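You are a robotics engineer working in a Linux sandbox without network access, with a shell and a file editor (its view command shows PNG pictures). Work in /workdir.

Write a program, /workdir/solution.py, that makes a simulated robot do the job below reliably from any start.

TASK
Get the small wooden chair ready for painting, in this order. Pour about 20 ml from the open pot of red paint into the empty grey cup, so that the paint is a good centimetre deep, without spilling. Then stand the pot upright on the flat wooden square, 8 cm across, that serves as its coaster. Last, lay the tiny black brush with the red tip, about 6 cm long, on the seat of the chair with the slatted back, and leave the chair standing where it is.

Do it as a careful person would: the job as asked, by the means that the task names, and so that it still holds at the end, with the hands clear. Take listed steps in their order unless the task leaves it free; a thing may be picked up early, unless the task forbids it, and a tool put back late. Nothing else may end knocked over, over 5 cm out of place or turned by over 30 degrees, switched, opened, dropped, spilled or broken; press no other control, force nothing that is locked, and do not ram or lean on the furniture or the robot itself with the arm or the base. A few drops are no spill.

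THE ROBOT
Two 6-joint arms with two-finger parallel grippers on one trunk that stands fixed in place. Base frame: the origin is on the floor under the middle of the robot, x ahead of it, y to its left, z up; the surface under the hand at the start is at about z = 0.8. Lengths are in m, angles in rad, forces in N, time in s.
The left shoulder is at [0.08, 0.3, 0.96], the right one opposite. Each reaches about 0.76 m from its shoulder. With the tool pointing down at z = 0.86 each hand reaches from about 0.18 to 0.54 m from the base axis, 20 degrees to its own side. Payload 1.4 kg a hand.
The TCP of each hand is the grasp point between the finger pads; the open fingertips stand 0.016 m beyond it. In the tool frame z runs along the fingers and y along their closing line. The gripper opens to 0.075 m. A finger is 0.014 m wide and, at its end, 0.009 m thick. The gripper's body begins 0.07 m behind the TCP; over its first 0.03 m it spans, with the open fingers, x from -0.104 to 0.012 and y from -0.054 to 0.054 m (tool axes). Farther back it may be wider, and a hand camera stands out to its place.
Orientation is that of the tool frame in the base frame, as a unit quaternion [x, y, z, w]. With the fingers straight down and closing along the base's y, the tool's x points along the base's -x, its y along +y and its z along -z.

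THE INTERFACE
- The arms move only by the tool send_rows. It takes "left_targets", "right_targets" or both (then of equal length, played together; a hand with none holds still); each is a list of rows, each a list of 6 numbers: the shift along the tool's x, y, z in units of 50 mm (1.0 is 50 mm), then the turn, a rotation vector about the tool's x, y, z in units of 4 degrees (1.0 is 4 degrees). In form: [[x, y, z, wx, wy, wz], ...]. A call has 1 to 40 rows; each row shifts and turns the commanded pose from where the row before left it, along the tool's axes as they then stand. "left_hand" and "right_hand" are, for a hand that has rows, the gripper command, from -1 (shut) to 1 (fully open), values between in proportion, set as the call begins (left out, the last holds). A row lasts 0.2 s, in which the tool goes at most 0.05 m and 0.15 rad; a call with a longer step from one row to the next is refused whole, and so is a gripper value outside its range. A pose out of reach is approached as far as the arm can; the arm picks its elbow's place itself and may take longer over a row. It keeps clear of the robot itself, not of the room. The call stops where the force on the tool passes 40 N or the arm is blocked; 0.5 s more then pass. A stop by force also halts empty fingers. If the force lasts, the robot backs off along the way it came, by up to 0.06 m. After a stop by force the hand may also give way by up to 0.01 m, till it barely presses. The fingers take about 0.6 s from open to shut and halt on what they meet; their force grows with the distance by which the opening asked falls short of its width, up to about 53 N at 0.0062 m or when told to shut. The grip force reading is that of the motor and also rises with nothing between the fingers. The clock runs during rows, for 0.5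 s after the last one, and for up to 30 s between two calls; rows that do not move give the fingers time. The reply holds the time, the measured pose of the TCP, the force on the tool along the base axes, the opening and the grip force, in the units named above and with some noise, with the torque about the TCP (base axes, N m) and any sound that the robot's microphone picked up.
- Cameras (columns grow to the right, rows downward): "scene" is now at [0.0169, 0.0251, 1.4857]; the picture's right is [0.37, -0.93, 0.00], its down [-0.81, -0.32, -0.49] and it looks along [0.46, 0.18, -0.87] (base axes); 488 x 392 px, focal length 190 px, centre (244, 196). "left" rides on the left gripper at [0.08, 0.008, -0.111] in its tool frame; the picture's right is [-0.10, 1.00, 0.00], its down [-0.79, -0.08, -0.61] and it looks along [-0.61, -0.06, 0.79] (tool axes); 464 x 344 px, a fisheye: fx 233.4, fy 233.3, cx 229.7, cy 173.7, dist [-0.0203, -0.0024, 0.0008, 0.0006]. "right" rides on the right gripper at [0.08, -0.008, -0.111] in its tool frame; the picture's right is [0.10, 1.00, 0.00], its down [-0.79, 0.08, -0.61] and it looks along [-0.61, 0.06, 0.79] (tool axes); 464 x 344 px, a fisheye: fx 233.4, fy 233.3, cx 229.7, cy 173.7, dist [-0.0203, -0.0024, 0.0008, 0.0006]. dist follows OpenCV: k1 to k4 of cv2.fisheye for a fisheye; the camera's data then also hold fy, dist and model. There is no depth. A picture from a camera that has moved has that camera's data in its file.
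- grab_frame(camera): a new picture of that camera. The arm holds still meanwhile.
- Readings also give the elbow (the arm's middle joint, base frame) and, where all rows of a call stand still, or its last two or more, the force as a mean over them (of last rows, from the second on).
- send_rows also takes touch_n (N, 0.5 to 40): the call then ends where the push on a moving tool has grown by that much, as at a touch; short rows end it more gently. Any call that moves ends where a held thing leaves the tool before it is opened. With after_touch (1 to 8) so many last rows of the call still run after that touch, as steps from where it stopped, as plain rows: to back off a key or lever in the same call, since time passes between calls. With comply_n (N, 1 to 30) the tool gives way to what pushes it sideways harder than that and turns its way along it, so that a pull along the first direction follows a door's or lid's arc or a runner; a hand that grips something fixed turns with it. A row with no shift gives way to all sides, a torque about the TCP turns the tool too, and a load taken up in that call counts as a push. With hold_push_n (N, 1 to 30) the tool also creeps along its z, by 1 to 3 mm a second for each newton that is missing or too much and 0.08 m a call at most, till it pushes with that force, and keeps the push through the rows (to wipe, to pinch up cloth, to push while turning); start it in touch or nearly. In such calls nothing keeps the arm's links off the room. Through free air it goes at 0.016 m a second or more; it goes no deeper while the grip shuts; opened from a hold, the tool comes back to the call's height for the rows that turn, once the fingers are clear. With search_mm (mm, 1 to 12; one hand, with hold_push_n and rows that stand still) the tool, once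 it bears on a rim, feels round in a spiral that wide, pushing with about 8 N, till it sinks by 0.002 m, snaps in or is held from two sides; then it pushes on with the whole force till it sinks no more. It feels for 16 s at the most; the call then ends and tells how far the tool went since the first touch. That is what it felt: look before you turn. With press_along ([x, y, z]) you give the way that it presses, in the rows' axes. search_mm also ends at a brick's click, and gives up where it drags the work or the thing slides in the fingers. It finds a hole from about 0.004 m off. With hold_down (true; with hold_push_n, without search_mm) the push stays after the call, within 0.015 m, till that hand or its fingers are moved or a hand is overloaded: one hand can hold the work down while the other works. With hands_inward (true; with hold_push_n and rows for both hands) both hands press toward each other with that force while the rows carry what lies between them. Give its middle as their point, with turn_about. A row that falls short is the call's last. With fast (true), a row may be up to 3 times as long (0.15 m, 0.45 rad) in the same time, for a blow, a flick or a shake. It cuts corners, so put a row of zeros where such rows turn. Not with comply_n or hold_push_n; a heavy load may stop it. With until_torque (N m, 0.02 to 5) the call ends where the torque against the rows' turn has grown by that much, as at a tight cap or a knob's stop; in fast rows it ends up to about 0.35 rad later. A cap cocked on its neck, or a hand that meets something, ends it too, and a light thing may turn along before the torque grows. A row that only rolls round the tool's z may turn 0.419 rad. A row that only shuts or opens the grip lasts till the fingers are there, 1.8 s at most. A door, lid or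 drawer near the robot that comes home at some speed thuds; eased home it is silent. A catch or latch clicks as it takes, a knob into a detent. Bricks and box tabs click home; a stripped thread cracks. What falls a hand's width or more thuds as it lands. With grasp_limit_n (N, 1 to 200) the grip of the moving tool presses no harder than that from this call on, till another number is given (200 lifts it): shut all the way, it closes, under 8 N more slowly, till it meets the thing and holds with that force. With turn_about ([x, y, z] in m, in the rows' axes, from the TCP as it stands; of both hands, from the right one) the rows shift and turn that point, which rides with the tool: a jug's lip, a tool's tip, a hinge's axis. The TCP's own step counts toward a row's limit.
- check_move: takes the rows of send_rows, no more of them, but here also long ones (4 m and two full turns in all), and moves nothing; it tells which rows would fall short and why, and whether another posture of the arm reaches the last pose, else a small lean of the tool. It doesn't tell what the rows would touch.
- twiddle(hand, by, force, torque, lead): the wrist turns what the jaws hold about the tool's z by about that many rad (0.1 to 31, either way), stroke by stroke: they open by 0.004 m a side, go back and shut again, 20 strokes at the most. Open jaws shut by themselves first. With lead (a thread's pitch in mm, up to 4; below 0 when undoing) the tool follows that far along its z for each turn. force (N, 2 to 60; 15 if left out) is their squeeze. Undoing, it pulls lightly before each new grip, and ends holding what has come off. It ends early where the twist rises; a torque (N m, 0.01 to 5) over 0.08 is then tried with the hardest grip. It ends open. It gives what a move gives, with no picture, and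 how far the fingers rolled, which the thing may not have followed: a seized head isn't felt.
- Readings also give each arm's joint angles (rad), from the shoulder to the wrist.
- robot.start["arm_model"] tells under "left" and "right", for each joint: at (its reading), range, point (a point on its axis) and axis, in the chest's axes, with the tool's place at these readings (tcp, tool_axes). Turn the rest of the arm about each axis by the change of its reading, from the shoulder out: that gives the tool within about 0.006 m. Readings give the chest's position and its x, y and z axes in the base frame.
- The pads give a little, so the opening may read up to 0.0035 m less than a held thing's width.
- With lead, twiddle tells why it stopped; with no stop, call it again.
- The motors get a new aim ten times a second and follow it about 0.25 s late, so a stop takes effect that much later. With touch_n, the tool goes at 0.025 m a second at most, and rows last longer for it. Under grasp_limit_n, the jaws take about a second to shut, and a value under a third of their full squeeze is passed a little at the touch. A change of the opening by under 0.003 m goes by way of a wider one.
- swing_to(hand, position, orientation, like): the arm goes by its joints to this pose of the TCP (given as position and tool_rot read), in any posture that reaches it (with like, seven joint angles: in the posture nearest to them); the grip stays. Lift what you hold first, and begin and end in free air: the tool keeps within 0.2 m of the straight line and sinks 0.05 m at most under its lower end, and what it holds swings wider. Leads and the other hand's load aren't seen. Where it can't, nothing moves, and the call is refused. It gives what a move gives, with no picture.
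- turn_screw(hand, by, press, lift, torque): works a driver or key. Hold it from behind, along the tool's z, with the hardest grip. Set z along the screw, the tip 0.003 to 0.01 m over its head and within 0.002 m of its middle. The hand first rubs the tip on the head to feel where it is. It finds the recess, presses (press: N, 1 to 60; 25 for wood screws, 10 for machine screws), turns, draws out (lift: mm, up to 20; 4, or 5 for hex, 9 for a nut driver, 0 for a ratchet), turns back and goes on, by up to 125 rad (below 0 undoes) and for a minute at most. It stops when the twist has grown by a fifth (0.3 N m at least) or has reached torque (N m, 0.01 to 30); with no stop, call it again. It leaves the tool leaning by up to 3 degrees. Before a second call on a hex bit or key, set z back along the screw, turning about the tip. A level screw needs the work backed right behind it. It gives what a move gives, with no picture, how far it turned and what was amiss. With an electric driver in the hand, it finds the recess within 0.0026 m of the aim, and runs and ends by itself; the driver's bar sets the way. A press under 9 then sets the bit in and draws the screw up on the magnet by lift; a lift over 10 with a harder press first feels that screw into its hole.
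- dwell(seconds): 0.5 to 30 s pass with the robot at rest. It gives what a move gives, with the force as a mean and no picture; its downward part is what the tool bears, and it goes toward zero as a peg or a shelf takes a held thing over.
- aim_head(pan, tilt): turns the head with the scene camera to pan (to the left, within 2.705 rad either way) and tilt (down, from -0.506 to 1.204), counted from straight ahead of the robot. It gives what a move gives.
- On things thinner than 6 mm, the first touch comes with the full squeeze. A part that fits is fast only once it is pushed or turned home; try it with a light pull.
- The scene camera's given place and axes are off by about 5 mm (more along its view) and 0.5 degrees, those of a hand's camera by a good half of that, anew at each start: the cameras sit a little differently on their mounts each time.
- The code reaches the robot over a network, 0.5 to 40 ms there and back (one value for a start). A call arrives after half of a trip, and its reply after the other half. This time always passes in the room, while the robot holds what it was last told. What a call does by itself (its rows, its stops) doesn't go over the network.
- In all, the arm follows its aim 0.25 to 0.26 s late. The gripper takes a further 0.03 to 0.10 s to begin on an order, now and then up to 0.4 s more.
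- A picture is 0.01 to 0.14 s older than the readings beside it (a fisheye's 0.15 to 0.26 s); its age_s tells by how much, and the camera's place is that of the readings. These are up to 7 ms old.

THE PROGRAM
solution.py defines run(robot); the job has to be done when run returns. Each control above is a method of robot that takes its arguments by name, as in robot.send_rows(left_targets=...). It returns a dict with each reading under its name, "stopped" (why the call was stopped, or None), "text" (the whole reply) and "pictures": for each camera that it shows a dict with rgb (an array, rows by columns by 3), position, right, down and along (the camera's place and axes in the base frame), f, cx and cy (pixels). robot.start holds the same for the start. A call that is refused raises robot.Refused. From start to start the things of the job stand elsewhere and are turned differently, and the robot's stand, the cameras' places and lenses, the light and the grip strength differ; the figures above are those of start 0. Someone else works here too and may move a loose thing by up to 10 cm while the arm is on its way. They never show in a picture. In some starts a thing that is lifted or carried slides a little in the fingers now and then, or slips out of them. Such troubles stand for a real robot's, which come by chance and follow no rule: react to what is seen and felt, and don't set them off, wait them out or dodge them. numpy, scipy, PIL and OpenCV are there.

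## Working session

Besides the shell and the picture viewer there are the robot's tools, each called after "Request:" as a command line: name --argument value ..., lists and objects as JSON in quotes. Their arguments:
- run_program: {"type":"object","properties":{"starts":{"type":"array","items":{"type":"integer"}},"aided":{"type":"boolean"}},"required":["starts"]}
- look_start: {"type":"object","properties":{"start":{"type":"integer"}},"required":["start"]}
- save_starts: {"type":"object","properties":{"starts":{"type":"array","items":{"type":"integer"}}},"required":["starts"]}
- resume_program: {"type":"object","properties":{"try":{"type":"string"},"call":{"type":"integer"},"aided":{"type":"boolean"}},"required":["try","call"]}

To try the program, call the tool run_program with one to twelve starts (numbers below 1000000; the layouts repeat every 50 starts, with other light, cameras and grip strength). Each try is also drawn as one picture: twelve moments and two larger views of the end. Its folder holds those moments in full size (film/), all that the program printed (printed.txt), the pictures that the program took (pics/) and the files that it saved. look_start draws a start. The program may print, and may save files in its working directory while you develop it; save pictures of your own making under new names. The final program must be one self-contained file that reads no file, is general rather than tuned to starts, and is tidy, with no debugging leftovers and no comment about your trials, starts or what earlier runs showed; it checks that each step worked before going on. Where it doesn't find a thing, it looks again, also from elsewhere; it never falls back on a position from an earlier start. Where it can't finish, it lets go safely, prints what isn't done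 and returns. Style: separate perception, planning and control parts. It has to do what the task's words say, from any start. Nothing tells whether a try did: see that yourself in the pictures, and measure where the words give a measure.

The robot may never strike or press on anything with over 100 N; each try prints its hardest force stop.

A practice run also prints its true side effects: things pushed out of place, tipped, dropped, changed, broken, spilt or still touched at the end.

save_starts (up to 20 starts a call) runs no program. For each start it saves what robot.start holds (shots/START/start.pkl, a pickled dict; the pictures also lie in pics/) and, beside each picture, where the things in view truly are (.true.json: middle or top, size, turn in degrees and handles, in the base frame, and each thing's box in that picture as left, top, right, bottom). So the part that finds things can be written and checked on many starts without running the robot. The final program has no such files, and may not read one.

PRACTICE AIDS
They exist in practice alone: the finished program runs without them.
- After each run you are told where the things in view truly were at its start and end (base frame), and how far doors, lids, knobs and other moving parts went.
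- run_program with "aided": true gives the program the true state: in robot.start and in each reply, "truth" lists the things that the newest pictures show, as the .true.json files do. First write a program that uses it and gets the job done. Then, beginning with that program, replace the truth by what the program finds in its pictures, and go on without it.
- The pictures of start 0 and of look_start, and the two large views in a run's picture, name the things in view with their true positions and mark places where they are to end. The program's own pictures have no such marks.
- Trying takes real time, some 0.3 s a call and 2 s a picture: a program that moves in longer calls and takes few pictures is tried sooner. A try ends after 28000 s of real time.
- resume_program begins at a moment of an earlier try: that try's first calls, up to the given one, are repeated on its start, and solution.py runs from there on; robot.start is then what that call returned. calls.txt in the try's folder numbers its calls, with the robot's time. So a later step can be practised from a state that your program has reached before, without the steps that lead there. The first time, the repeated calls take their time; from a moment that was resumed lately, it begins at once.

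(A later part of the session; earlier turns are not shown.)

```bash
cd /workdir && cat src/b2_fit.py; cat dev/logwrap.py dev/ed.py dev/sum.py dev/s1.py dev/full.py
```

```text
@dataclass
class Sighting:
    pose: Pose
    score: float
    visible: float

    @property
    def merit(self):
        return self.score * min(self.visible + 0.3, 1.0)


def edge_response(picture, pixels, steps, samples):
    rise = dot(picture.sample(pixels + steps) - picture.sample(pixels - steps), samples[:, 6:9])
    return np.where(rise > 0, rise, -rise * samples[:, 9])


def in_picture(picture, pose, samples):
    """Pixels of the outline samples, and the unit steps across the edges there."""
    pixels = picture.project(pose.points(samples[:, :3]))
    beside = picture.project(pose.points(samples[:, :3] + 0.0005 * samples[:, 3:6]))
    return pixels, unit(beside - pixels)


def numbered(parts):
    return np.vstack(parts), np.repeat(np.arange(len(parts)), [len(part) for part in parts])


def visible_outline(picture, thing, pose):
    """The outline's samples that the picture shows, their parts' numbers, and their share."""
    samples, numbers = numbered(thing.outline(pose.inverse().point(picture.camera.pos)))
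    seen = picture.shows(pose.points(samples[:, :3]))
    return samples[seen], numbers[seen], seen.mean()


def outline_score(responses, numbers):
    """From 0 to 1; high only where every part of the outline lies on a matching edge."""
    means = [np.tanh(responses[..., numbers == n]).mean(axis=-1) for n in np.unique(numbers)]
    return np.exp(np.mean(np.log(np.maximum(means, 0.0) + 0.1), axis=0)) - 0.1


def judge(picture, thing, pose):
    samples, numbers, share = visible_outline(picture, thing, pose)
    if share < 0.2:
        return Sighting(pose, 0.0, share)
    pixels, normals = in_picture(picture, pose, samples)
    responses = edge_response(picture, pixels, 1.2 * normals, samples)
    return Sighting(pose, outline_score(responses, numbers), share)


def fit(picture, thing, pose, spread, prior=None, reaches=(5, 4, 3, 2, 2, 2)):
    """Pulls the outline onto the nearest matching edges. `spread` tells how far the pose
    may differ from the prior: along the thing's x, y and z, and in turns about them."""
    prior = prior or pose
    axes = np.kron(np.eye(2), prior.rot)
    stiffness = 1 / np.square(spread)
    if len(thing.yaws) == 1:
        stiffness[5] = 1e8
    for reach in reaches:
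        samples, _, share = visible_outline(picture, thing, pose)
        if share < 0.2:
            break
        pixels, normals = in_picture(picture, pose, samples)
        offsets = np.arange(-reach, reach + 0.1, 0.25)
        probes = pixels + offsets[:, None, None] * normals
        responses = edge_response(picture, probes, normals, samples)
        best = np.argmax(responses * np.exp(-0.5 * (offsets[:, None] / reach) ** 2), axis=0)
        near = np.abs(offsets[:, None] - offsets[best]) <= 1.0
        mass = near * np.maximum(responses, 1e-3) ** 4
        found = (mass * offsets[:, None]).sum(axis=0) / mass.sum(axis=0)
        trust = 0.25 * np.tanh(np.maximum(responses[best, np.arange(len(best))], 0.0))

        pivot = pose.point(thing.middle)
        nudges = 1e-4 * axes.T
        nudged = Pose(pivot + nudges[:, :3], turn(nudges[:, 3:])) @ pose.shifted(-pivot)
        slopes = dot(picture.project(nudged.points(samples[:, :3])) - pixels, normals).T / 1e-4
        drift = np.append(pivot - prior.point(thing.middle), turn_vector(pose.rot @ prior.rot.T)) @ axes
        step = np.zeros(6)
        for _ in range(4):
            weights = trust / (1 + ((found - slopes @ step) / (0.3 * reach)) ** 2)
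            step = np.linalg.solve(slopes.T @ (weights[:, None] * slopes) + np.diag(stiffness),
                                   slopes.T @ (weights * found) - stiffness * drift)
        step = axes @ step
        pose = Pose(pivot + step[:3], turn(step[3:])) @ pose.shifted(-pivot)
    return judge(picture, thing, pose)


def search(picture, thing, places, rotations, spread, count, apart):
    """Tries the outline at all places in all rotations and fits the best few, best first."""
    eye, middle = picture.camera.pos, np.median(places, axis=0)
    width = np.clip(0.002 / picture.pixel_size(middle), 1.2, 3.0)
    bearings = wrap(azimuth_of(eye - places) - azimuth_of(eye - middle))
    facing = yawed(bearings * (np.ptp(places, axis=0).max() > 0.15))
    scores = np.zeros((len(rotations), len(places)))
    for index, rot in enumerate(rotations):
        parts = [part[::len(part) // 25 + 1] for part in thing.outline(rot.T @ (eye - middle))]
        samples, numbers = numbered(parts)
        pixels, normals = in_picture(picture, Pose(places, facing @ rot), samples)
        scores[index] = outline_score(edge_response(picture, pixels, width * normals, samples), numbers)
    sightings = []
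    while scores.max() > 0 and len(sightings) < count:
        index, best = np.unravel_index(np.argmax(scores), scores.shape)
        sightings.append(fit(picture, thing, Pose(places[best], facing[best] @ rotations[index]),
                             spread, reaches=(1.5 * width + 0.2,) * 3 + (2, 2)))
        turned = norm(turn_vector(rotations @ rotations[index].T))
        scores[norm(places - places[best]) + 0.02 * turned[:, None] < apart] = 0.0
    return sorted(sightings, key=lambda sighting: -sighting.merit)


def track(picture, thing, expected, reach, spread, turns=(0.0,)):
    """The best sighting within `reach` of where the thing is expected, or None."""
    frame = align(UP, unit(picture.camera.pos - expected.point(thing.middle)))
    offsets = vector(*grid(*[np.arange(-reach, reach + 0.001, 0.002)] * 2), 0.0)
    places = expected.pos + offsets[norm(offsets) < reach + 0.001] @ frame.T
    found = search(picture, thing, places, yawed(np.array(turns)) @ expected.rot, spread, 6, 0.0035)
    found = [fit(picture, thing, s.pose, spread, expected, reaches=(3, 2, 2)) for s in found]
    best = max(found, default=None, key=lambda sighting: sighting.merit * np.exp(
        -(angle_between(sighting.pose.axis(2), expected.axis(2)) / 0.3) ** 2))
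    return best if best and best.score > thing.least_score else None


def has_colours(picture, thing, places, test):
    return test(picture.sample(picture.project(places[..., None, :] + thing.spots)))


def candidates(picture, thing, spread, test):
    """Sightings of the thing anywhere on the table, among the places whose colours pass the test."""
    places = table_points(0.004)
    places = places[picture.shows(places + thing.middle)]
    places = places[has_colours(picture, thing, places, test)]
    found = search(picture, thing, places, yawed(thing.yaws), spread, 8, 0.015) if len(places) else []
    near = vector([0, -1, 1, 0, 0], [0, 0, 0, -1, 1], 0) * 0.002
    return [s for s in found if has_colours(picture, thing, s.pose.pos + near, test).any()]


def body_balls(poses, without=(), margin=0.0):
    return sum((Balls(pose.points(thing.body[:, :3]), thing.body[:, 3] + margin)
                for thing, pose in poses.items() if thing not in without), NO_BALLS)


def assign(eye, options, settled):
    """The best sighting for as many things as can have one, with no thing inside or behind another."""
    def apart(one, other):
        if {one[0], other[0]} == {POT, COASTER}:
            return True
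        middle, body = one[1].point(one[0].middle), body_balls(dict([other]))
        return body.distance(middle) > 0 and (other[0] is BRUSH or not body.hide(middle, eye))

    def worth(choice):
        chosen = [(thing, s) for thing, s in zip(options, choice) if s]
        placed = [(thing, s.pose) for thing, s in chosen]
        pairs = itertools.chain(itertools.permutations(placed, 2), itertools.product(placed, settled))
        return sum(s.merit for _, s in chosen) if all(apart(*pair) for pair in pairs) else -1.0

    best = max(itertools.product(*[found[:4] + [None] for found in options.values()]), key=worth)
    return {thing: s for thing, s in zip(options, best) if s}


class Ground:
    """The table as the head camera shows it: where it is bare, and what else may stand on it.
    Whatever is neither bare table nor a known thing counts as up to 0.1 m high."""

    STEP = 0.01

    def __init__(self, picture, known):
        light = (-picture.colours @ DARK).astype(np.float32)
        bare = (np.abs(picture.colours @ RED) < 0.05) & (np.abs(picture.colours @ WARM) < 0.08)
        bare &= (light > 0.45) & (ndimage.morphological_gradient(light, size=3) < 0.16)
        bare = ndimage.binary_opening(bare, iterations=2).astype(np.float32)

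        cells = table_points(self.STEP)
        cells = cells.reshape(len(np.unique(cells[:, 0])), -1, 3)
        voxels = cells[:, :, None] + np.arange(11)[:, None] * self.STEP * UP
        on_bare = picture.sample(picture.project(voxels), bare) > 0.5
        shown = picture.shows(voxels)
        free = on_bare[..., 0] & shown[..., 0]
        patches = ndimage.label(free)[0]
        free = patches == np.argmax(np.bincount(patches[free]))

        eye = picture.camera.pos
        solid = np.logical_and.accumulate(~on_bare & shown & ~known.hide(2 * voxels - eye, eye), axis=2)
        beyond_front_edge = np.logical_or.accumulate(free, axis=0)
        standing = ndimage.binary_opening(solid[..., 1] & beyond_front_edge, np.ones((2, 2)))
        solid = np.pad(solid & standing[..., None], [(0, 0), (0, 0), (0, 20)])
        self.cells = cells
        self.bare_radius = self.STEP * ndimage.distance_transform_edt(np.pad(free, 1))[1:-1, 1:-1]
        self.field = self.STEP * ndimage.distance_transform_edt(~solid)

    def distance(self, points):
        index = np.moveaxis((points - self.cells[0, 0]) / self.STEP, -1, 0)
        return ndimage.map_coordinates(self.field, index, order=1, mode="nearest")

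    def bare_places(self, radius):
        return self.cells[::3, ::3][self.bare_radius[::3, ::3] >= radius]


def inner_radius(depth):
    """The radius of the cup's inside at a depth of paint."""
    return CUP_FLOOR[0] + (CUP_MOUTH - CUP_FLOOR[0]) * depth / (CUP_HEIGHT - CUP_FLOOR[1])


def millilitres(depth):
    low, high = inner_radius(0.0), inner_radius(depth)
    return 1e6 * np.pi * depth * (low ** 2 + low * high + high ** 2) / 3


def paint_depth(picture, cup):
    """How deep the paint in the cup is, from its line on the far wall; None where that is hidden."""
    eye = cup.inverse().point(picture.camera.pos)
    depths = np.arange(-0.003, 0.030, 0.0005)[:, None, None]
    wall = inner_radius(depths) * arc(1.0, 0.0, azimuth_of(eye) + np.pi, 1.1, 25)
    wall = wall + (CUP_FLOOR[1] + depths) * UP
    at_mouth = wall + (eye - wall) * (CUP_HEIGHT - wall[..., 2:]) / (eye[2] - wall[..., 2:])
    seen = (norm(at_mouth[..., :2]) < CUP_MOUTH - 0.001) & picture.shows(cup.points(wall))
    colours = picture.sample(picture.project(cup.points(wall)))
    redness = colours @ RED / (colours[..., 0] + 0.1)
    fall, usable = redness[:-6] - redness[6:], seen[:-6] & seen[6:]
    steps = np.array([np.median(f[u]) if u.sum() >= 6 else np.nan for f, u in zip(fall, usable)])
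    if not np.any(steps > 0.15):
        return 0.0 if np.isfinite(steps[:12]).any() and np.median(redness[:18][seen[:18]]) < 0.2 else None
    weights = np.nan_to_num(steps - 0.75 * np.nanmax(steps)).clip(0.0)
    weights[np.abs(np.arange(len(steps)) - np.nanargmax(steps)) > 5] = 0.0
    return float(weights @ depths[3:-3].ravel() / weights.sum())


# How far a fit may move a pose: along x, y and z, and in turns about them.
ON_TABLE = np.array([0.05, 0.05, 1e-5, 1e-4, 1e-4, 1.0])
FROM_HAND = np.array([0.03, 0.03, 0.012, 0.06, 0.06, 0.5])
IN_HAND = {POT: np.array([0.005, 0.003, 0.005, 0.04, 0.1, 0.1]),
           BRUSH: np.array([0.008, 0.003, 0.0002, 0.001, 0.03, 0.03])}


# ---- development only: logging wrapper ----
import pickle as _pickle, time as _time
_NAMES={'pot':'pot of red paint','cup':'paint mixing cup','coaster':'seat blank','brush':'stubby brush','chair':'small wooden chair'}
class _Logged:
    def __init__(s, robot):
        s._r=robot; s.start=robot.start; s.Refused=robot.Refused; s.log=[('start',None,robot.start)]; s.notes=[]; s.lines=[]
    def __getattr__(s, name):
        f=getattr(s._r,name)
        def call(**k):
            r=f(**k); s.log.append((name,k,r)); return r
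        return call
def _plain(x):
    if isinstance(x,Pose): return ('pose',x.pos,x.rot)
    if isinstance(x,Thing): return x.name
    if isinstance(x,Sighting): return ('sighting',_plain(x.pose),x.score,x.visible)
    if isinstance(x,Arm): return ('arm',x.side,_plain(x.pose),x.opening,x.grip and _plain(x.grip))
    if isinstance(x,Grip): return ('grip',x.side,x.thing.name,_plain(x.hold))
    if isinstance(x,dict): return {_plain(k):_plain(v) for k,v in x.items()}
    return x
def note(kind,*a):
    i=len(LOG.log)-1; LOG.notes.append((i,kind,[_plain(x) for x in a]))
    if kind=='moved': return
    f=lambda v,d=1: np.array2string(np.round(np.asarray(v,float),d),separator=',',suppress_small=True).replace(' ','')
    if kind in('sight','hold'):
        t,e,s,arm=a
        txt=f'{t.name} '+('NONE' if s is None else f'{s.score:.2f} vis {s.visible:.2f} d{f((s.pose.point(t.middle)-e.point(t.middle))*1000)} r{f(np.degrees(turn_vector(s.pose.rot@e.rot.T)))}')+f' w{arm.opening*1000:.1f}'
    elif kind=='fetch':
        g,st=a; t=g.hold.inverse(); txt=f"{g.thing.name} {g.side} pitch {np.degrees(np.pi-t.tilt):.0f} lean {np.degrees(np.arcsin(t.rot[2,1])):.0f} stop {None if st is None else f(st.pos,2)}"
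    elif kind=='scene': txt=' '.join(f'{t.name}{f([*p.pos[:2]*1000,np.degrees(p.yaw)],0)}' for t,p in a[0].items())
    else: txt=' '.join(x if isinstance(x,str) else 'None' if x is None else f(x,4 if np.abs(x).max()<.1 else 1) for x in a)
    LOG.lines.append(f'[{i}] {kind} {txt}')
_run=run
_print=print
def run(robot):
    global print
    lr=_Logged(robot); globals()['LOG']=lr
    def print(*a,**k):
        lr.lines.append(f'[{len(lr.log)-1}] '+' '.join(map(str,a)))
        if not str(a[0]).startswith('Done'): _print(f'[{len(lr.log)-1}]',*a,**k)
    t0=_time.process_time()
    try: _run(lr)
    finally:
        _pickle.dump(lr.log,open('log.pkl','wb')); _pickle.dump(lr.notes,open('notes.pkl','wb')); open('notes.txt','w').write('\n'.join(lr.lines)+f'\ncpu {_time.process_time()-t0:.0f}\n')
def sub(path, old, new, count=1):
    path='/workdir/src/'+path
    s=open(path).read(); assert old in s, (path, old); open(path,'w').write(s.replace(old,new,count))
def between(path, start, end, new):
    path='/workdir/src/'+path
    s=open(path).read(); a=s.index(start); b=s.index(end,a+1) if end else len(s); open(path,'w').write(s[:a]+new+s[b:])
from dev.view import *
import re
def summary(name):
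    R=Run(name); T=open(f'runs/{name}/notes.txt').read().split('\n')
    keep=[l for l in T if re.search(r'NONE|fetch|touch|depth|on coaster|on seat|Trying|Not done|cpu',l)]
    print('==',name,' | '.join(re.sub(r' +',' ',l).replace('fetch ','').replace('pitch ','p').replace('lean ','l').replace(' stop None','') for l in keep))
if __name__=='__main__':
    for d in sorted(glob.glob(f'runs/{sys.argv[1]}*'),key=lambda x:int(x.split('start')[1])): summary(d[5:])
from dev.view import *
def picture_at(R,j,a):
    arm=a[3]; tool=unplain(arm[2]); h=hand_balls(arm[3]); return Picture(R.shot(j),Balls(tool.points(h[:,:3]),h[:,3]+.002))
def parts(P,m,pose):
    s,n,sh=visible_outline(P,m,pose); px,no=in_picture(P,pose,s); r=np.tanh(edge_response(P,px,1.2*no,s)); return np.array([r[n==k].mean() if (n==k).any() else np.nan for k in range(7)])
if __name__=='__main__':
  tiles=[];lab=[]
  POT.least_score=0
  for name,idx in [('010_start19',[9,106,125,144,167,169,171,190]),('010_start18',[107,114,118,139]),('010_start12',[110]),('010_start16',[71]),('010_start13',[73,13])]:
    R=Run(name)
    for i in idx:
        for j,m,e,p,a in R.sights(i,'pot'):
            P=picture_at(R,j,a); s=track(P,POT,e,.036,FROM_HAND); print(name,j,round(s.score,2),parts(P,POT,s.pose))
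            tiles.append(overlay(R.shot(j),[(m,s.pose)],None,50,320)[::-1,::-1].copy()); lab.append(f'{name[-2:]} {j}')
  sheet(tiles,4,'pics/a.png',labels=lab)
from dev.view import *
tiles=[];lab=[]
for spec in sys.argv[1:]:
    name,idx=spec.split(':'); R=Run(name)
    for i in map(int,idx.split(',')):
        sh=R.shot(abs(i)); im=sh['rgb'].copy(); P=Picture(sh)
        for j,m,e,p,a in (R.sights(i) if i>0 else []):
            s,_,_=visible_outline(P,m,p or e)
            for u in P.project((p or e).points(s[::2,:3])): cv2.circle(im,(int(round(u[0])),int(round(u[1]))),0,(0,255,0) if p else (255,255,0),-1)
        if im.shape[0]==344: im=im[::-1,::-1][70:,80:-80]
        tiles.append(cv2.resize(im,(320,288),interpolation=cv2.INTER_LINEAR)); lab.append(f'{name[-2:]} {i}')
sheet(tiles,4,'pics/a.png',labels=lab)
```

```bash
cd /workdir && cat src/c1_paths.py src/c2_plans.py
```

```text
# ======================================================================================
# Planning: what is in the way, and where the hands go
# ======================================================================================

def hand_balls(opening):
    """Balls (x, y, z, radius) in the tool frame that outline the fingers and the hand."""
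    half = opening / 2
    finger = [(0.0, 0.004, 0.010, 0.006), (-0.002, 0.004, -0.002, 0.008),
              (-0.005, 0.005, -0.017, 0.011), (0.0, 0.006, -0.036, 0.010),
              (-0.022, 0.006, -0.036, 0.010), (0.001, 0.007, -0.056, 0.010),
              (-0.022, 0.007, -0.056, 0.010), (-0.045, 0.007, -0.056, 0.010),
              (-0.070, 0.007, -0.064, 0.009)]
    balls = [(x, s * (half + y), z, r) for x, y, z, r in finger for s in (-1, 1)]
    balls += [(x, 0.0, z, 0.010) for x, z in ((-0.022, -0.038), (-0.045, -0.056), (-0.01, -0.056))]
    wide = max(half + 0.004, 0.029)
    balls += [(x, y, -0.083, 0.014) for x in (-0.091, -0.068, -0.046, -0.024, -0.001)
              for y in (-wide, -wide / 3, wide / 3, wide)]
    balls += [(-HAND_OFFSET, 0.0, z, 0.032) for z in (-0.12, -0.15, -0.18)]
    balls += [(-0.088, 0.0, -0.118, 0.021), (0.087, 0.0, -0.119, 0.021)]
    balls += [(x, 0.0, -0.124, 0.009) for x in (0.02, 0.04, 0.06)]
    return np.array(balls)


FINGER_BALLS = 6
NO_LOAD = np.zeros((0, 4))


def robot_balls(side, joints, opening, load=NO_LOAD):
    """Centres and radii of the balls of the load, the hand and the arm, in this order."""
    tool, shoulder, elbow, wrist, yaw_axis = arm_chain(side, joints)
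    local = np.vstack([load, hand_balls(opening)])
    hub = tool.point([-HAND_OFFSET, 0.0, -HAND_LENGTH])
    links = [(hub - 0.07 * yaw_axis, 0.041), (wrist, 0.045), (wrist - 0.04 * yaw_axis, 0.035)]
    links += [(wrist + k * (elbow - wrist), 0.045) for k in (0.2, 0.4, 0.6, 0.8)]
    links += [(elbow + k * (shoulder - elbow), 0.055) for k in (0.0, 0.2, 0.4)]
    centres = np.concatenate([tool.points(local[:, :3]),
                              np.stack([centre for centre, _ in links], axis=-2)], axis=-2)
    return centres, np.concatenate([local[:, 3], [radius for _, radius in links]])


class TableTop:
    @staticmethod
    def distance(points):
        return points[..., 2] - TABLE_Z


ROBOT_STAND = [Block(Pose(np.array([-0.1, 0.0, 0.7])), (0.26, 0.5, 0.18)),
               Post(np.zeros(2), 0.08, 1.0)]
WORKSPACE_EDGE = Block(Pose(np.array([0.5, -1.0, 1.0])), (1.0, 0.49, 1.0))


def arm_obstacle(side, joints, opening, load=NO_LOAD):
    """An arm as the other arm has to see it, with room for the errors of both."""
    centres, radii = robot_balls(side, joints, opening, load)
    return Balls(centres, radii + 0.025)


def chair_obstacles(chair):
    """The seat with the legs under it, and the raked back."""
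    seat = Block(chair @ Pose(vector(0.0, 0.0, SEAT_HEIGHT / 2)), SEAT_HALF + (SEAT_HEIGHT / 2,))
    rise = (CHAIR_HEIGHT - SEAT_HEIGHT) / 2
    back = chair @ Pose(vector(-0.040, 0.0, SEAT_HEIGHT + rise), turn([0.0, -0.17, 0.0]))
    return [seat, Block(back, (0.006, SEAT_HALF[1], rise + 0.001))]


@dataclass
class Checker:
    """Measures the room round one arm, with a given opening and load, among obstacles.
    The fingertips and the load may touch the `supports`; the rest of the arm may not.
    The shape of the `clutter` is only a guess, so it makes the room scant but never nil.
    `correction` takes a true pose to the one that the arm would read there."""
    side: str
    obstacles: list
    supports: list
    clutter: Ground
    opening: float
    load: np.ndarray
    correction: Pose

    def clearance(self, joints):
        centres, radii = robot_balls(self.side, joints, self.opening, self.load)
        skip = len(self.load) + FINGER_BALLS
        gaps = [(shape.distance(centres) - radii).min(axis=-1) for shape in self.obstacles]
        gaps += [(shape.distance(centres) - radii)[..., skip:].min(axis=-1) for shape in self.supports]
        if self.clutter:
            gaps.append(np.maximum((self.clutter.distance(centres) - radii).min(axis=-1) + 0.005, 0.009))
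        return np.min(gaps, axis=0)

    def rate(self, tools):
        """For a batch of tool poses, from 0 (impossible) to 1 (ample room and reach)."""
        joints = inverse(self.side, tools)
        slack = joint_slack(joints)
        if self.correction:
            slack = np.minimum(slack + 0.005, joint_slack(inverse(self.side, self.correction @ tools)))
        rating = np.tanh(np.maximum(slack, 0.0) / 0.018)
        reachable = np.flatnonzero(rating)
        for first in range(0, len(reachable), 1000):
            part = reachable[first:first + 1000]
            rating[part] *= np.tanh(np.maximum(self.clearance(joints[part]) - 0.003, 0.0) / 0.02)
        return rating


class JointSpace:
    """Paths of a hand that may turn as it likes."""
    scale = np.array([0.45, 0.45, 0.35, 0.22, 0.17, 0.1])
    wander = 1 / scale

    def __init__(self, side):
        self.side = side

    def state(self, pose):
        return inverse(self.side, pose)

    @staticmethod
    def joints(states):
        return states


class CarrySpace:
    """Paths on which a held vessel stays upright enough: its position, yaw, pitch and roll."""
    scale = np.array([1.0, 1.0, 1.0, 0.12, 0.12, 0.12])
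    wander = np.array([1.0, 1.0, 0.7, 6.0, 1.0, 0.0])

    def __init__(self, side, hold):
        self.side, self.hold = side, hold

    def state(self, pose):
        vessel = pose @ self.hold
        return np.append(vessel.pos, Rotation.from_matrix(vessel.rot).as_euler("ZYX"))

    def joints(self, states):
        angles = np.clip(states[:, 3:], [-np.pi, -0.6, -0.2], [np.pi, 0.3, 0.2])
        vessel = Pose(states[:, :3], Rotation.from_euler("ZYX", angles).as_matrix())
        return inverse(self.side, vessel @ self.hold.inverse())


def plan_path(space, checker, start, goal, margin):
    """A joint path between two tool poses that keeps the margin, or None.

    Near the ends the margin may be as small as it is there. The search grows two
    random trees toward each other and then cuts the corners of the route it found.
    """
    ends = np.array([space.state(start), space.state(goal)])
    end_joints = space.joints(ends)
    end_room = np.minimum(checker.clearance(end_joints), margin) - 0.003
    least_slack = min(joint_slack(end_joints).min() - 0.001, 0.001)
    random = np.random.default_rng(0)

    def between(a, b):
        return np.linspace(a, b, int(norm((b - a) * space.scale) / 0.012) + 2)

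    def allowed(states):
        joints = space.joints(states)
        apart = norm((states[:, None] - ends) * space.scale)
        needed = np.minimum((end_room + 0.12 * apart).min(axis=1), margin)
        return (joint_slack(joints) >= least_slack) & (checker.clearance(joints) >= needed)

    def grow(tree, target):
        """Extends the tree toward the target; returns the new branch and whether it arrived."""
        branch = min(tree, key=lambda b: norm((b[-1] - target) * space.scale))
        states = between(branch[-1], target)
        blocked = np.flatnonzero(~allowed(states))
        count = blocked[0] if len(blocked) else len(states)
        if count > 2 or not len(blocked):
            branch = branch + [states[count - 1]]
            tree.append(branch)
        return branch, not len(blocked)

    trees = [[[ends[0]]], [[ends[1]]]]
    route, arrived = grow(trees[0], ends[1])
    for attempt in range(0 if arrived else 500):
        first = attempt % 2
        centre = ends[0] + random.random() * (ends[1] - ends[0])
        spread = 0.04 + 0.14 * min(attempt / 100, 1.0)
        near, _ = grow(trees[first], centre + random.normal(size=len(centre)) * spread * space.wander)
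        far, arrived = grow(trees[1 - first], near[-1])
        if arrived:
            route = near + far[-2::-1] if first == 0 else far + near[-2::-1]
            break
    if not arrived:
        return None
    path = np.vstack([between(a, b) for a, b in zip(route, route[1:])])
    for _ in range(80 if len(route) > 2 else 0):
        i, j = np.sort(random.choice(len(path), 2, replace=False))
        short = between(path[i], path[j])
        if allowed(short).all():
            path = np.vstack([path[:i], short, path[j + 1:]])
    return space.joints(path)


def plan_rise(side, start, height):
    """Straight up to the height, pitching forward only as far as the wrist needs it."""
    pitches = rad(np.arange(0.0, 50.0, 1.0))
    across = np.cross(heading(inverse(side, start)[0]), UP)
    path = []
    for z in np.linspace(start.pos[2], max(height, start.pos[2]), 15):
        poses = Pose(vector(start.pos[0], start.pos[1], z), turn(pitches[:, None] * across) @ start.rot)
        joints = inverse(side, poses)
        usable = np.flatnonzero(joint_slack(joints) > 0.002)
        if not len(usable):
            break
        path.append(joints[usable[0]])
        pitches = pitches[usable[0]:]
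    return np.array(path).reshape(-1, 6)


def parked_pose(side):
    """Folded and swung outward, out of the head camera's view of the table."""
    swing = {"left": 1.15, "right": -0.2}[side]
    return forward(side, np.array([swing, -0.45, 1.85, 1.05, 0.0, 0.0]))


FAR, NEAR = 0.10, 0.045
OPENINGS = {POT: FULL_OPENING, BRUSH: 0.022}
ALL_ROUND = rad(np.arange(-180, 180, 6))
ANYWHERE_A_CHAIR = Block(on_table(0.62, 0.0), (0.3, 1.0, CHAIR_HEIGHT + 0.01))
POUR_HEIGHT, LOWEST_CAMERA = 0.013, 0.04
FIRST_DROP_TILT, FULLEST_TILT = rad(41), rad(64)


@dataclass
class Grip:
    """A way of holding a thing: `hold` is its pose in the tool's frame."""
    side: str
    thing: Thing
    hold: Pose
    liking: float = 1.0

    @property
    def load(self):
        return np.column_stack([self.hold.points(self.thing.body[:, :3]), self.thing.body[:, 3]])

    def tool(self, pose):
        return pose @ self.hold.inverse()


def pot_grips(side):
    """From above for pouring, or pitched forward, higher up and less deep, for a long reach."""
    for pitch in (5, 10, 15, 20, 25, 30, 36, 44, 50, 56):
        height, depth = (np.interp(pitch, [20, 56], ends) for ends in ([0.030, 0.034], [0.0, 0.008]))
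        tool = Pose(height * UP, tool_rotation(0.0, rad(pitch))) @ Pose(-depth * UP)
        yield Grip(side, POT, tool.inverse())


def brush_grips(side):
    """Across the handle, with the fingertips on the table; best with both equally low."""
    for end, pitch, lean in itertools.product(rad([0, 180]), rad(np.arange(-20, 51, 10)),
                                              rad([0, -8, 8, -16, 16])):
        tips = Pose(vector(np.mean(BRUSH_HANDLE), 0.0, 0.005 * abs(np.sin(pitch))),
                    turn([lean, 0.0, 0.0]) @ tool_rotation(end, pitch))
        liking = np.exp(-(lean / 0.25) ** 2 - (pitch / 1.3) ** 2)
        yield Grip(side, BRUSH, (tips @ Pose(-FINGERTIP * UP)).inverse(), liking)


def standoff(side, tools, distance, most_lean):
    """The tools drawn back along their fingers, leaning outward as far as the reach needs it."""
    leans = np.linspace(0.0, most_lean, 5).reshape((-1,) + (1,) * tools.pos.ndim)
    rot = turn(leans * np.cross(heading(inverse(side, tools)[..., 0]), UP)) @ tools.rot
    poses = Pose(tools.pos - distance * rot[..., 2], rot)
    worth = np.minimum(joint_slack(inverse(side, poses)), 0.008 + 0.15 * distance) - 1e-3 * leans[..., 0]
    return poses[(np.argmax(worth, axis=0), *np.indices(worth.shape[1:]))]


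def pouring_pose(grip, cup, azimuth, tilt):
    """The pot, tipped back over the cup. Paint runs from its lip down its wall, so both the
    lip and the edge of the foot below it are kept over the cup's mouth. The pot is held
    higher while nothing runs, and where the hand's camera would come near the table."""
    height = CUP_HEIGHT + POUR_HEIGHT + np.interp(tilt, [rad(30), FIRST_DROP_TILT], [0.012, 0.0])
    pot = Pose(vector(POT_HEIGHT * np.sin(tilt) / 2, 0.0, height), pitched(tilt))
    pot = pot @ Pose(vector(POT_RADIUS, 0.0, 0.0))
    lift = np.maximum(LOWEST_CAMERA - grip.tool(pot).point(CAMERA_IN_TOOL)[..., 2:], 0.0)
    return Pose(cup.pos, align(UP, cup.axis(2)) @ yawed(azimuth)) @ pot.shifted(lift * UP)


def pot_capacity(tilt):
    """Millilitres that the pot can hold at a tilt."""
    radius, height = POT_INSIDE
    across = np.linspace(-1.0, 1.0, 201)
    depths = np.maximum(height - radius * (across + 1) * np.tan(tilt)[..., None], 0.0)
    return 4e6 * radius ** 2 * np.mean(np.sqrt(1 - across ** 2) * depths, axis=-1)


def tilt_for_more(tilt, amount):
    """The tilt at which so many more millilitres have left the pot than at the given one."""
    tilts = rad(np.arange(80.0, 20.0, -1.0))
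    return np.interp(pot_capacity(tilt) - amount, pot_capacity(tilts), tilts)


def thing_obstacles(thing, pose):
    """The shapes of a thing; the first is the one on which something may be set down."""
    if thing is CHAIR:
        return chair_obstacles(pose)
    if thing is COASTER:
        return [Block(pose, COASTER_HALF + (COASTER_HEIGHT,))]
    if thing is BRUSH:
        return [Block(pose, (BRUSH_HALF, BRUSH_RADIUS, 2 * BRUSH_RADIUS))]
    radius, height = (POT_RADIUS, POT_HEIGHT) if thing is POT else (CUP_RADIUS, CUP_HEIGHT)
    return [Post(pose.pos, radius, height + pose.pos[2] - TABLE_Z)]


class Planner:
    """Chooses grips, places and paths in a scene; every choice is rated from 0 to 1.
    A choice that is made again with `like`, the earlier pose, keeps near that if it can."""

    def __init__(self, scene):
        self.scene = scene

    def checker(self, side, opening, load=NO_LOAD, without=None, support=None, landmark=None):
        """`support` is TableTop or the thing that the load is to come near."""
        obstacles, supports = ROBOT_STAND + [WORKSPACE_EDGE], []
        (supports if support else obstacles).append(TableTop)
        if CHAIR not in self.scene.poses:
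            obstacles.append(ANYWHERE_A_CHAIR)
        for thing, pose in self.scene.poses.items():
            if thing is not without:
                top, *others = thing_obstacles(thing, pose)
                (supports if thing is support else obstacles).append(top)
                obstacles += others
        correction = self.scene.corrections[landmark].get(side) if landmark else None
        return Checker(side, obstacles, supports, self.scene.ground, opening, load, correction)

    def vantage(self, side, spot):
        """The best rating and tool pose for a look down at a spot of the table."""
        azimuths, pitches = grid(ALL_ROUND, rad([0, 10, 20, 30, 40]))
        rot = tool_rotation(azimuths, pitches)
        tools = Pose(on_table(*spot).pos - 0.24 * rot[..., 2], rot)
        return best_of(tools, self.checker(side, FULL_OPENING).rate(tools) * np.cos(pitches) ** 4)

    def rate_setting(self, grip, poses, support=TableTop, landmark=None):
        """How well the hand can take or leave its thing at each of the poses."""
        checker = self.checker(grip.side, OPENINGS[grip.thing], grip.load, grip.thing, support, landmark)
        tools = grip.tool(poses)
        rating = checker.rate(tools)
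        checker.correction = None
        for distance in (NEAR, FAR):
            usable = np.flatnonzero(rating)
            if len(usable):
                above = standoff(grip.side, tools[usable], distance, 3.5 * distance)
                rating[usable] = np.minimum(rating[usable], np.sqrt(checker.rate(above)))
        return rating

    def picking(self, grip, like=None):
        """The rating of the best way to take the thing where it stands, and its pose for that."""
        pose = self.scene.poses[grip.thing]
        turns = ALL_ROUND if grip.thing is POT else np.zeros(1)
        poses = pose @ Pose(np.zeros((len(turns), 3)), yawed(turns))
        support = COASTER if grip.thing is POT else CHAIR if pose.pos[2] > TABLE_Z + 0.03 else TableTop
        return best_of(poses, grip.liking * self.rate_setting(grip, poses, support, grip.thing), like)

    def pouring(self, grip, like=None):
        """The best rating for pouring, and the pose in which the pot rests over the cup."""
        azimuths, rests = grid(ALL_ROUND, rad([18, 25, 32]))
        cup = self.scene.poses[CUP]
        checker = self.checker(grip.side, 2 * POT_RADIUS, grip.load, POT, CUP, CUP)
        poses = pouring_pose(grip, cup, azimuths, rests)
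        resting = grip.tool(poses)
        stages = [resting, standoff(grip.side, resting, FAR, 0.0)]
        stages += [grip.tool(pouring_pose(grip, cup, azimuths, tilt + 0 * rests))
                   for tilt in (FIRST_DROP_TILT, FULLEST_TILT)]
        flatness = np.maximum([rad(150) - resting.tilt, rad(105) - stages[-1].tilt], 0.0)
        liking = np.exp(-(flatness[0] / 0.7) ** 2 - (flatness[1] / 0.45) ** 2)
        return best_of(poses, liking * np.min([checker.rate(stage) for stage in stages], axis=0), like)

    def looking_into_cup(self, grip, like):
        """A pose of the pot beside the cup from which the hand's camera sees the paint in there."""
        azimuths, pitches, distances = grid(ALL_ROUND, rad([20, 30, 40]), [0.16, 0.2, 0.24, 0.28])
        eyes = self.scene.poses[CUP].pos + distances[:, None] * unit(1.15 * UP - heading(azimuths))
        tools = Pose(eyes + CUP_HEIGHT * UP, tool_rotation(azimuths, pitches)) @ Pose(-CAMERA_IN_TOOL)
        checker = self.checker(grip.side, 2 * POT_RADIUS, grip.load, landmark=CUP)
        return best_of(tools @ grip.hold, checker.rate(tools) * np.exp(-distances / 0.3), like)

    def standing_on_coaster(self, grip, like=None):
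        coaster = self.scene.poses[COASTER]
        yaws, leans, short = grid(ALL_ROUND, rad([0, 5, 10]), [0.0, 0.005])
        places = coaster.point(COASTER_HEIGHT * UP) - short[:, None] * heading(yaws)
        poses = Pose(places + POT_RADIUS * np.sin(leans)[:, None] * UP, yawed(yaws) @ pitched(leans))
        liking = np.exp(-(leans / 0.15) ** 2 - (short / 0.008) ** 2)
        return best_of(poses, liking * self.rate_setting(grip, poses, COASTER, COASTER), like)

    def laying_on_seat(self, grip, like=None):
        """The brush may lie any way round, and the hand may lean about it."""
        yaws, leans, ahead = grid(ALL_ROUND[::2], rad(np.arange(-30, 31, 10)), [0.004, 0.012])
        closing = grip.hold.inverse().axis(1)
        rolls = leans - np.arctan(closing[2] / closing[1])
        poses = self.scene.poses[CHAIR] @ Pose(vector(ahead, 0.0, SEAT_HEIGHT + BRUSH_RADIUS),
                                               yawed(yaws) @ turn(vector(rolls, 0.0, 0.0)))
        poses = poses @ Pose(-BRUSH.middle)
        liking = np.exp(-(leans / 0.6) ** 2 - (ahead / 0.03) ** 2)
        return best_of(poses, liking * self.rate_setting(grip, poses, CHAIR, CHAIR), like)

    def stopover(self, thing, takers, users):
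        """A bare place at which one of the rated grips can leave the thing for one of the others:
        its rating, the first grip and the thing's pose there."""
        places = self.scene.ground.bare_places(0.045)
        places = places[np.random.default_rng(0).permutation(len(places))[:90]]
        index, yaws = grid(np.arange(len(places)), ALL_ROUND[::2])
        poses = Pose(places[index], yawed(yaws))
        leave, take = (np.array([rating * grip.liking * self.rate_setting(grip, poses) for rating, grip in rated])
                       for rated in (takers, users))
        take = take.max(axis=0)
        if thing is POT:
            take = take.reshape(len(places), -1).max(axis=1)[index]
        origin = self.scene.poses.get(thing, self.scene.poses.get(CUP, poses[0])).pos
        rating = leave * take * np.exp(-norm(poses.pos - origin) / 2.0)
        first, best = np.unravel_index(np.argmax(rating), rating.shape)
        return rating[first, best], takers[first][1], poses[best]

    def setting_aside(self, grip, tool):
        """A pose at a bare place, near the hand if it can be, at which to leave its thing."""
        places = self.scene.ground.bare_places(0.04)
        index, yaws = grid(np.arange(len(places)), ALL_ROUND[::3])
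        poses = Pose(places[index], yawed(yaws))
        return best_of(poses, self.rate_setting(grip, poses) * np.exp(-norm(poses.pos - tool.pos) / 0.5))[1]

    def fetching(self, thing, use, held=None):
        """The grip in which to take a thing for a use and, where no one grip serves well
        enough for both, the pose at which it is to be set down and taken anew; else None."""
        grips = [grip for side in SIDES for grip in (pot_grips if thing is POT else brush_grips)(side)]
        takers = [(1.0, held)] if held else best_rated([(self.picking(grip)[0], grip) for grip in grips], 16)
        rating, grip = max(((taking * use(grip)[0], grip) for taking, grip in takers),
                           key=lambda rated: rated[0], default=(0.0, None))
        if rating < 0.4 and takers:
            level = [grip for grip in grips if grip.liking > 0.7 and grip.hold.rot[1, 1] > 0.999]
            users = best_rated([(use(grip)[0], grip) for grip in level], 4)
            relayed, first, pose = self.stopover(thing, takers[:4], users) if users else (0.0, None, None)
            if 0.7 * relayed > rating:
                return first, pose
        return grip if rating > 0.0 else None, None


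def best_of(poses, ratings, like=None):
    nearness = 1.0 if like is None else 1.0 + np.exp(-(turn_between(like, poses) / 0.6) ** 2)
    best = np.argmax(ratings * nearness)
    return ratings[best], poses[best]


def best_rated(rated, count):
    return sorted((pair for pair in rated if pair[0] > 0), key=lambda pair: -pair[0])[:count]
```

```bash
cd /workdir && cat dev/view.py dev/lib.py; cat runs/011_start14/notes.txt | cut -c1-150 | head -90
```

```text
from dev.lib import *
def unplain(x):
    if isinstance(x,tuple) and x[0]=='pose': return Pose(x[1],x[2])
    return x
class Run:
    def __init__(s,name):
        s.name=name; s.L=logpics(name); s.N=pickle.load(open(f'runs/{name}/notes.pkl','rb'))
    def shot(s,i): return pic(s.L,i)
    def sights(s,i=None,thing=None,kinds=('sight','hold')):
        for j,k,a in s.N:
            if k in kinds and (i is None or j==i) and (thing is None or a[0]==thing):
                yield j,MODELS[a[0]],unplain(a[1]),(a[2] and unplain(a[2][1])),a
    def truth(s,i,name):
        for n,k,r in s.L[i::-1]:
            for t in r.get('truth',[]):
                if t['name']==NAMES[name]: return t
    def tile(s,i,r=70,out=320,marks=True,centre=None):
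        S=list(s.sights(i)); sh=s.shot(i)
        if not S: return crop(sh['rgb'],230,150,r*1.5,out)[::-1,::-1].copy()
        items=[(m,p or e) for _,m,e,p,_ in S[::-1]]
        c=np.mean([p.point(m.middle) for m,p in items],0) if centre is None else centre
        return overlay(sh,items if marks else [],c,r,out)[::-1,::-1].copy()
if __name__=='__main__':
    R=Run(sys.argv[1]); idx=[int(x) for x in sys.argv[2].split(',')]; r=int(sys.argv[3]) if len(sys.argv)>3 else 70
    sheet([R.tile(abs(i),r,marks=i>0) for i in idx],4,'pics/a.png',labels=idx)
from tools import *
import sys,time,glob
for f in sorted(glob.glob('/workdir/src/[a-e]*.py')): exec(compile(open(f).read(),f,'exec'))
NAMES={'pot':'pot of red paint','cup':'paint mixing cup','coaster':'seat blank','brush':'stubby brush','chair':'small wooden chair'}
MODELS={m.name:m for m in (POT,CUP,COASTER,BRUSH,CHAIR)}
def tpose(T,n):
    t=T.get(NAMES[n])
    if t is None: return None
    p=on_table(t['centre'][0],t['centre'][1],rad(t['yaw']))
    return p@Pose(np.zeros(3),yawed(np.pi/2))@Pose(np.array([.007,0,0])) if n=='chair' else p
def overlay(shot,items,centre=None,r=50,out=300,pic=None):
    pic=pic or Picture(shot)
    c=pic.project(items[0][1].point(items[0][0].middle) if centre is None else centre)
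    im=crop(shot['rgb'],c[0],c[1],r,out).copy(); k=out/(2*r)
    for (m,pose),col in zip(items,[(0,255,0),(0,160,255),(255,255,0),(255,0,255),(0,255,255)]*3):
        s,_,_=visible_outline(pic,m,pose)
        if len(s):
            for u in (pic.project(pose.points(s[:,:3]))-c)*k+out/2: cv2.circle(im,(int(round(u[0])),int(round(u[1]))),1,col,-1)
    return im
np.set_printoptions(precision=3,suppress=True,linewidth=170)
[6] scene pot[511.,-109.,-6.] cup[654.,104.,-10.] coaster[701.,-266.,-40.] brush[532.,148.,106.] chair[635.,234.,23.]
[6] fetch pot right pitch 30 lean 0 stop [0.47,0.03,0.8]
[9] sight pot 0.61 vis 1.00 d[-6.9,-8.9,-4.2] r[-1.8,0.,-0.] w75.0
[9] replan 1. 0.
[11] sight pot 0.60 vis 1.00 d[-1.2,0.7,0.5] r[-0.4,0.2,-0.] w75.0
[13] sight pot 0.56 vis 1.00 d[-0.7,0.8,0.8] r[0.1,-0.3,0.] w75.0
[18] hold pot 0.57 vis 0.88 d[0.3,-1.9,0.8] r[0.2,0.4,-0.] w45.6
[31] touch [1.8,1.2,0.2]
[32] eased [0.9,-0.2,0.8]
[35] sight pot 0.58 vis 1.00 d[-0.3,-1.4,-0.6] r[-1.4,-0.4,0.] w74.9
[39] scene cup[654.,103.,-10.] coaster[701.,-266.,-40.] brush[532.,148.,106.] chair[643.,236.,21.] pot[478.,36.,36.]
[39] fetch pot left pitch 15 lean 0 stop None
[42] sight pot 0.59 vis 1.00 d[-10.6,-31.2,7.8] r[-2.2,-3.2,-0.] w74.9
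[42] replan 1. 0.
[44] sight pot 0.69 vis 1.00 d[-4.9,1.5,1.] r[-0.5,-0.4,-0.] w74.9
[46] sight pot 0.71 vis 1.00 d[-2.7,1.4,0.2] r[-0.2,-0.1,-0.] w74.9
[51] hold pot 0.71 vis 0.90 d[-0.9,1.1,-0.] r[-0.1,-0.,-0.] w45.7
[53] hold pot 0.56 vis 0.90 d[-0.4,0.2,0.2] r[0.,0.1,0.] w45.7
[53] sight cup 0.49 vis 1.00 d[-8.8,-24.4,19.4] r[-1.5,-3.7,0.] w45.7
[53] replan 0.4 0.
[55] hold pot 0.57 vis 0.89 d[-0.1,0.2,0.2] r[-0.1,-0.1,-0.1] w45.7
[55] sight cup 0.43 vis 0.89 d[3.8,-2.,-7.2] r[0.3,-2.2,0.1] w45.7
[57] hold pot 0.55 vis 0.90 d[-0.2,-0.4,0.] r[0.,-0.1,0.] w45.7
[57] sight cup NONE w45.7
[57] Trying again: the cup is not where it was expected.
[59] scene coaster[702.,-266.,-40.] brush[532.,146.,105.] chair[643.,236.,21.] cup[644.,52.,18.]
[59] fetch pot left pitch 15 lean 0 stop None
[61] hold pot 0.57 vis 0.90 d[-0.1,0.1,-0.1] r[-0.,-0.,-0.] w45.7
[61] sight cup 0.50 vis 1.00 d[2.3,27.1,21.1] r[-1.2,-3.8,-0.] w45.7
[61] replan 0.4 0.
[63] hold pot 0.58 vis 0.89 d[0.4,-0.3,0.1] r[-0.,-0.,-0.] w45.7
[63] sight cup 0.47 vis 0.91 d[-3.5,2.9,-1.6] r[0.4,-0.6,0.] w45.7
[65] hold pot 0.58 vis 0.90 d[-0.8,0.7,0.1] r[-0.2,-0.4,-0.1] w45.7
[65] sight cup NONE w45.7
[65] Trying again: the cup is not where it was expected.
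[67] scene coaster[702.,-266.,-40.] brush[531.,149.,106.] chair[643.,236.,21.] cup[647.,516.,53.]
[67] fetch pot left pitch 14 lean 0 stop None
[69] hold pot 0.50 vis 0.90 d[0.6,0.3,-0.5] r[-0.1,0.7,0.1] w45.7
[69] sight cup NONE w45.7
[69] Trying again: the cup is not where it was expected.
[71] scene coaster[702.,-266.,-40.] brush[532.,148.,106.] chair[641.,237.,22.] cup[654.,104.,-7.]
[71] fetch pot left pitch 15 lean 0 stop None
[73] hold pot 0.56 vis 0.90 d[-0.2,-0.2,0.3] r[-0.1,-0.,-0.1] w45.7
[73] sight cup 0.47 vis 1.00 d[-10.8,-28.2,19.7] r[-1.4,-3.5,-0.] w45.7
[73] replan 0.4 0.
[75] hold pot 0.57 vis 0.88 d[0.5,0.,0.4] r[0.,-0.1,0.] w45.7
[75] sight cup NONE w45.7
[75] Trying again: the cup is not where it was expected.
[77] scene coaster[701.,-266.,-41.] brush[532.,148.,106.] chair[641.,237.,22.]
[91] touch [1.2,-0.2,8.6]
[92] eased [0.2,0.,10.2]
[95] sight pot 0.70 vis 1.00 d[3.4,-0.7,-0.1] r[-2.,-3.7,0.] w74.8
[99] scene coaster[702.,-266.,-40.] brush[531.,148.,106.] chair[644.,238.,21.] pot[450.,110.,-36.] cup[654.,104.,-10.]
[99] fetch pot left pitch 15 lean 0 stop None
[102] sight pot 0.59 vis 1.00 d[-2.5,-24.9,6.2] r[-1.5,-3.3,0.] w74.8
[102] replan 1. 0.
[104] sight pot 0.66 vis 1.00 d[-5.7,1.,2.] r[-0.5,-0.6,-0.] w74.8
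[106] sight pot 0.68 vis 1.00 d[-2.7,1.8,0.4] r[-0.3,-0.1,-0.] w74.8
[111] hold pot 0.65 vis 0.89 d[-0.8,0.9,-0.1] r[-0.2,-0.1,-0.] w45.6
[113] hold pot 0.57 vis 0.88 d[-0.1,-0.2,0.4] r[0.1,0.,0.] w45.6
[113] sight cup 0.64 vis 1.00 d[-5.1,-20.5,18.5] r[-0.5,-3.9,0.] w45.6
[113] Trying again: the cup is not where it was expected.
[115] scene coaster[702.,-266.,-41.] brush[531.,149.,106.] chair[644.,238.,21.] cup[622.,89.,9.]
[115] fetch pot left pitch 15 lean 0 stop [0.5,0.33,0.8]
[126] touch [0.4,0.6,7.2]
[127] eased [1.7,0.7,9.4]
[130] sight pot 0.62 vis 1.00 d[4.4,-1.5,1.5] r[0.5,-4.1,0.] w74.5
[134] scene coaster[702.,-266.,-40.] brush[531.,148.,106.] cup[623.,89.,9.] pot[514.,340.,36.] chair[646.,249.,7.]
[134] fetch pot left pitch 10 lean 0 stop None
[137] sight pot 0.43 vis 1.00 d[-4.,-11.3,5.1] r[0.5,-2.5,-0.] w74.5
[137] replan 1. 0.
[139] sight pot 0.48 vis 1.00 d[-3.8,-1.5,-0.5] r[-0.2,-2.,-0.] w74.5
[141] sight pot 0.48 vis 1.00 d[-3.1,1.8,3.] r[0.1,-0.8,0.] w74.5
[146] hold pot 0.48 vis 0.89 d[-2.2,0.1,0.2] r[0.2,0.2,0.] w45.8
[149] hold pot 0.52 vis 0.91 d[-1.,-1.5,0.8] r[-0.2,-0.,-0.1] w45.8
[149] sight cup 0.52 vis 1.00 d[11.2,-6.7,30.1] r[2.,-2.2,-0.] w45.8
[149] replan 0.0867 6.
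[151] hold pot 0.54 vis 0.92 d[-1.4,0.7,0.7] r[-0.4,-0.6,-0.1] w45.8
[151] sight cup 0.52 vis 1.00 d[1.9,-6.2,-5.] r[0.7,-1.1,-0.] w45.8
[151] Trying again: the way leads out of the left arm's reach.
[153] scene coaster[702.,-266.,-41.] brush[531.,149.,106.] cup[625.,92.,9.] chair[646.,249.,7.]
[153] fetch pot left pitch 9 lean 0 stop [0.47,0.09,0.8]
[163] touch [0.4,-0.1,8.4]
[164] eased [2.8,-1.1,10.1]
[167] sight pot 0.67 vis 1.00 d[6.,-2.3,-2.3] r[-1.4,-4.2,-0.] w74.7
[171] scene coaster[701.,-266.,-40.] brush[531.,149.,106.] cup[623.,90.,9.] chair[646.,249.,7.] pot[485.,114.,22.]
[171] fetch pot left pitch 15 lean 0 stop None
[174] sight pot 0.61 vis 1.00 d[-8.4,-27.,6.3] r[-1.3,-3.4,0.] w74.7
[174] replan 0.8 0.
[176] sight pot 0.60 vis 1.00 d[-6.2,0.2,1.2] r[-0.7,-0.5,-0.] w74.7
```

```bash
cd /workdir && python -m dev.view 011_start14 53,-53,55,-55,57,-57,113,-113,149,-149,151,-151 60
```

```text
(no output)
```

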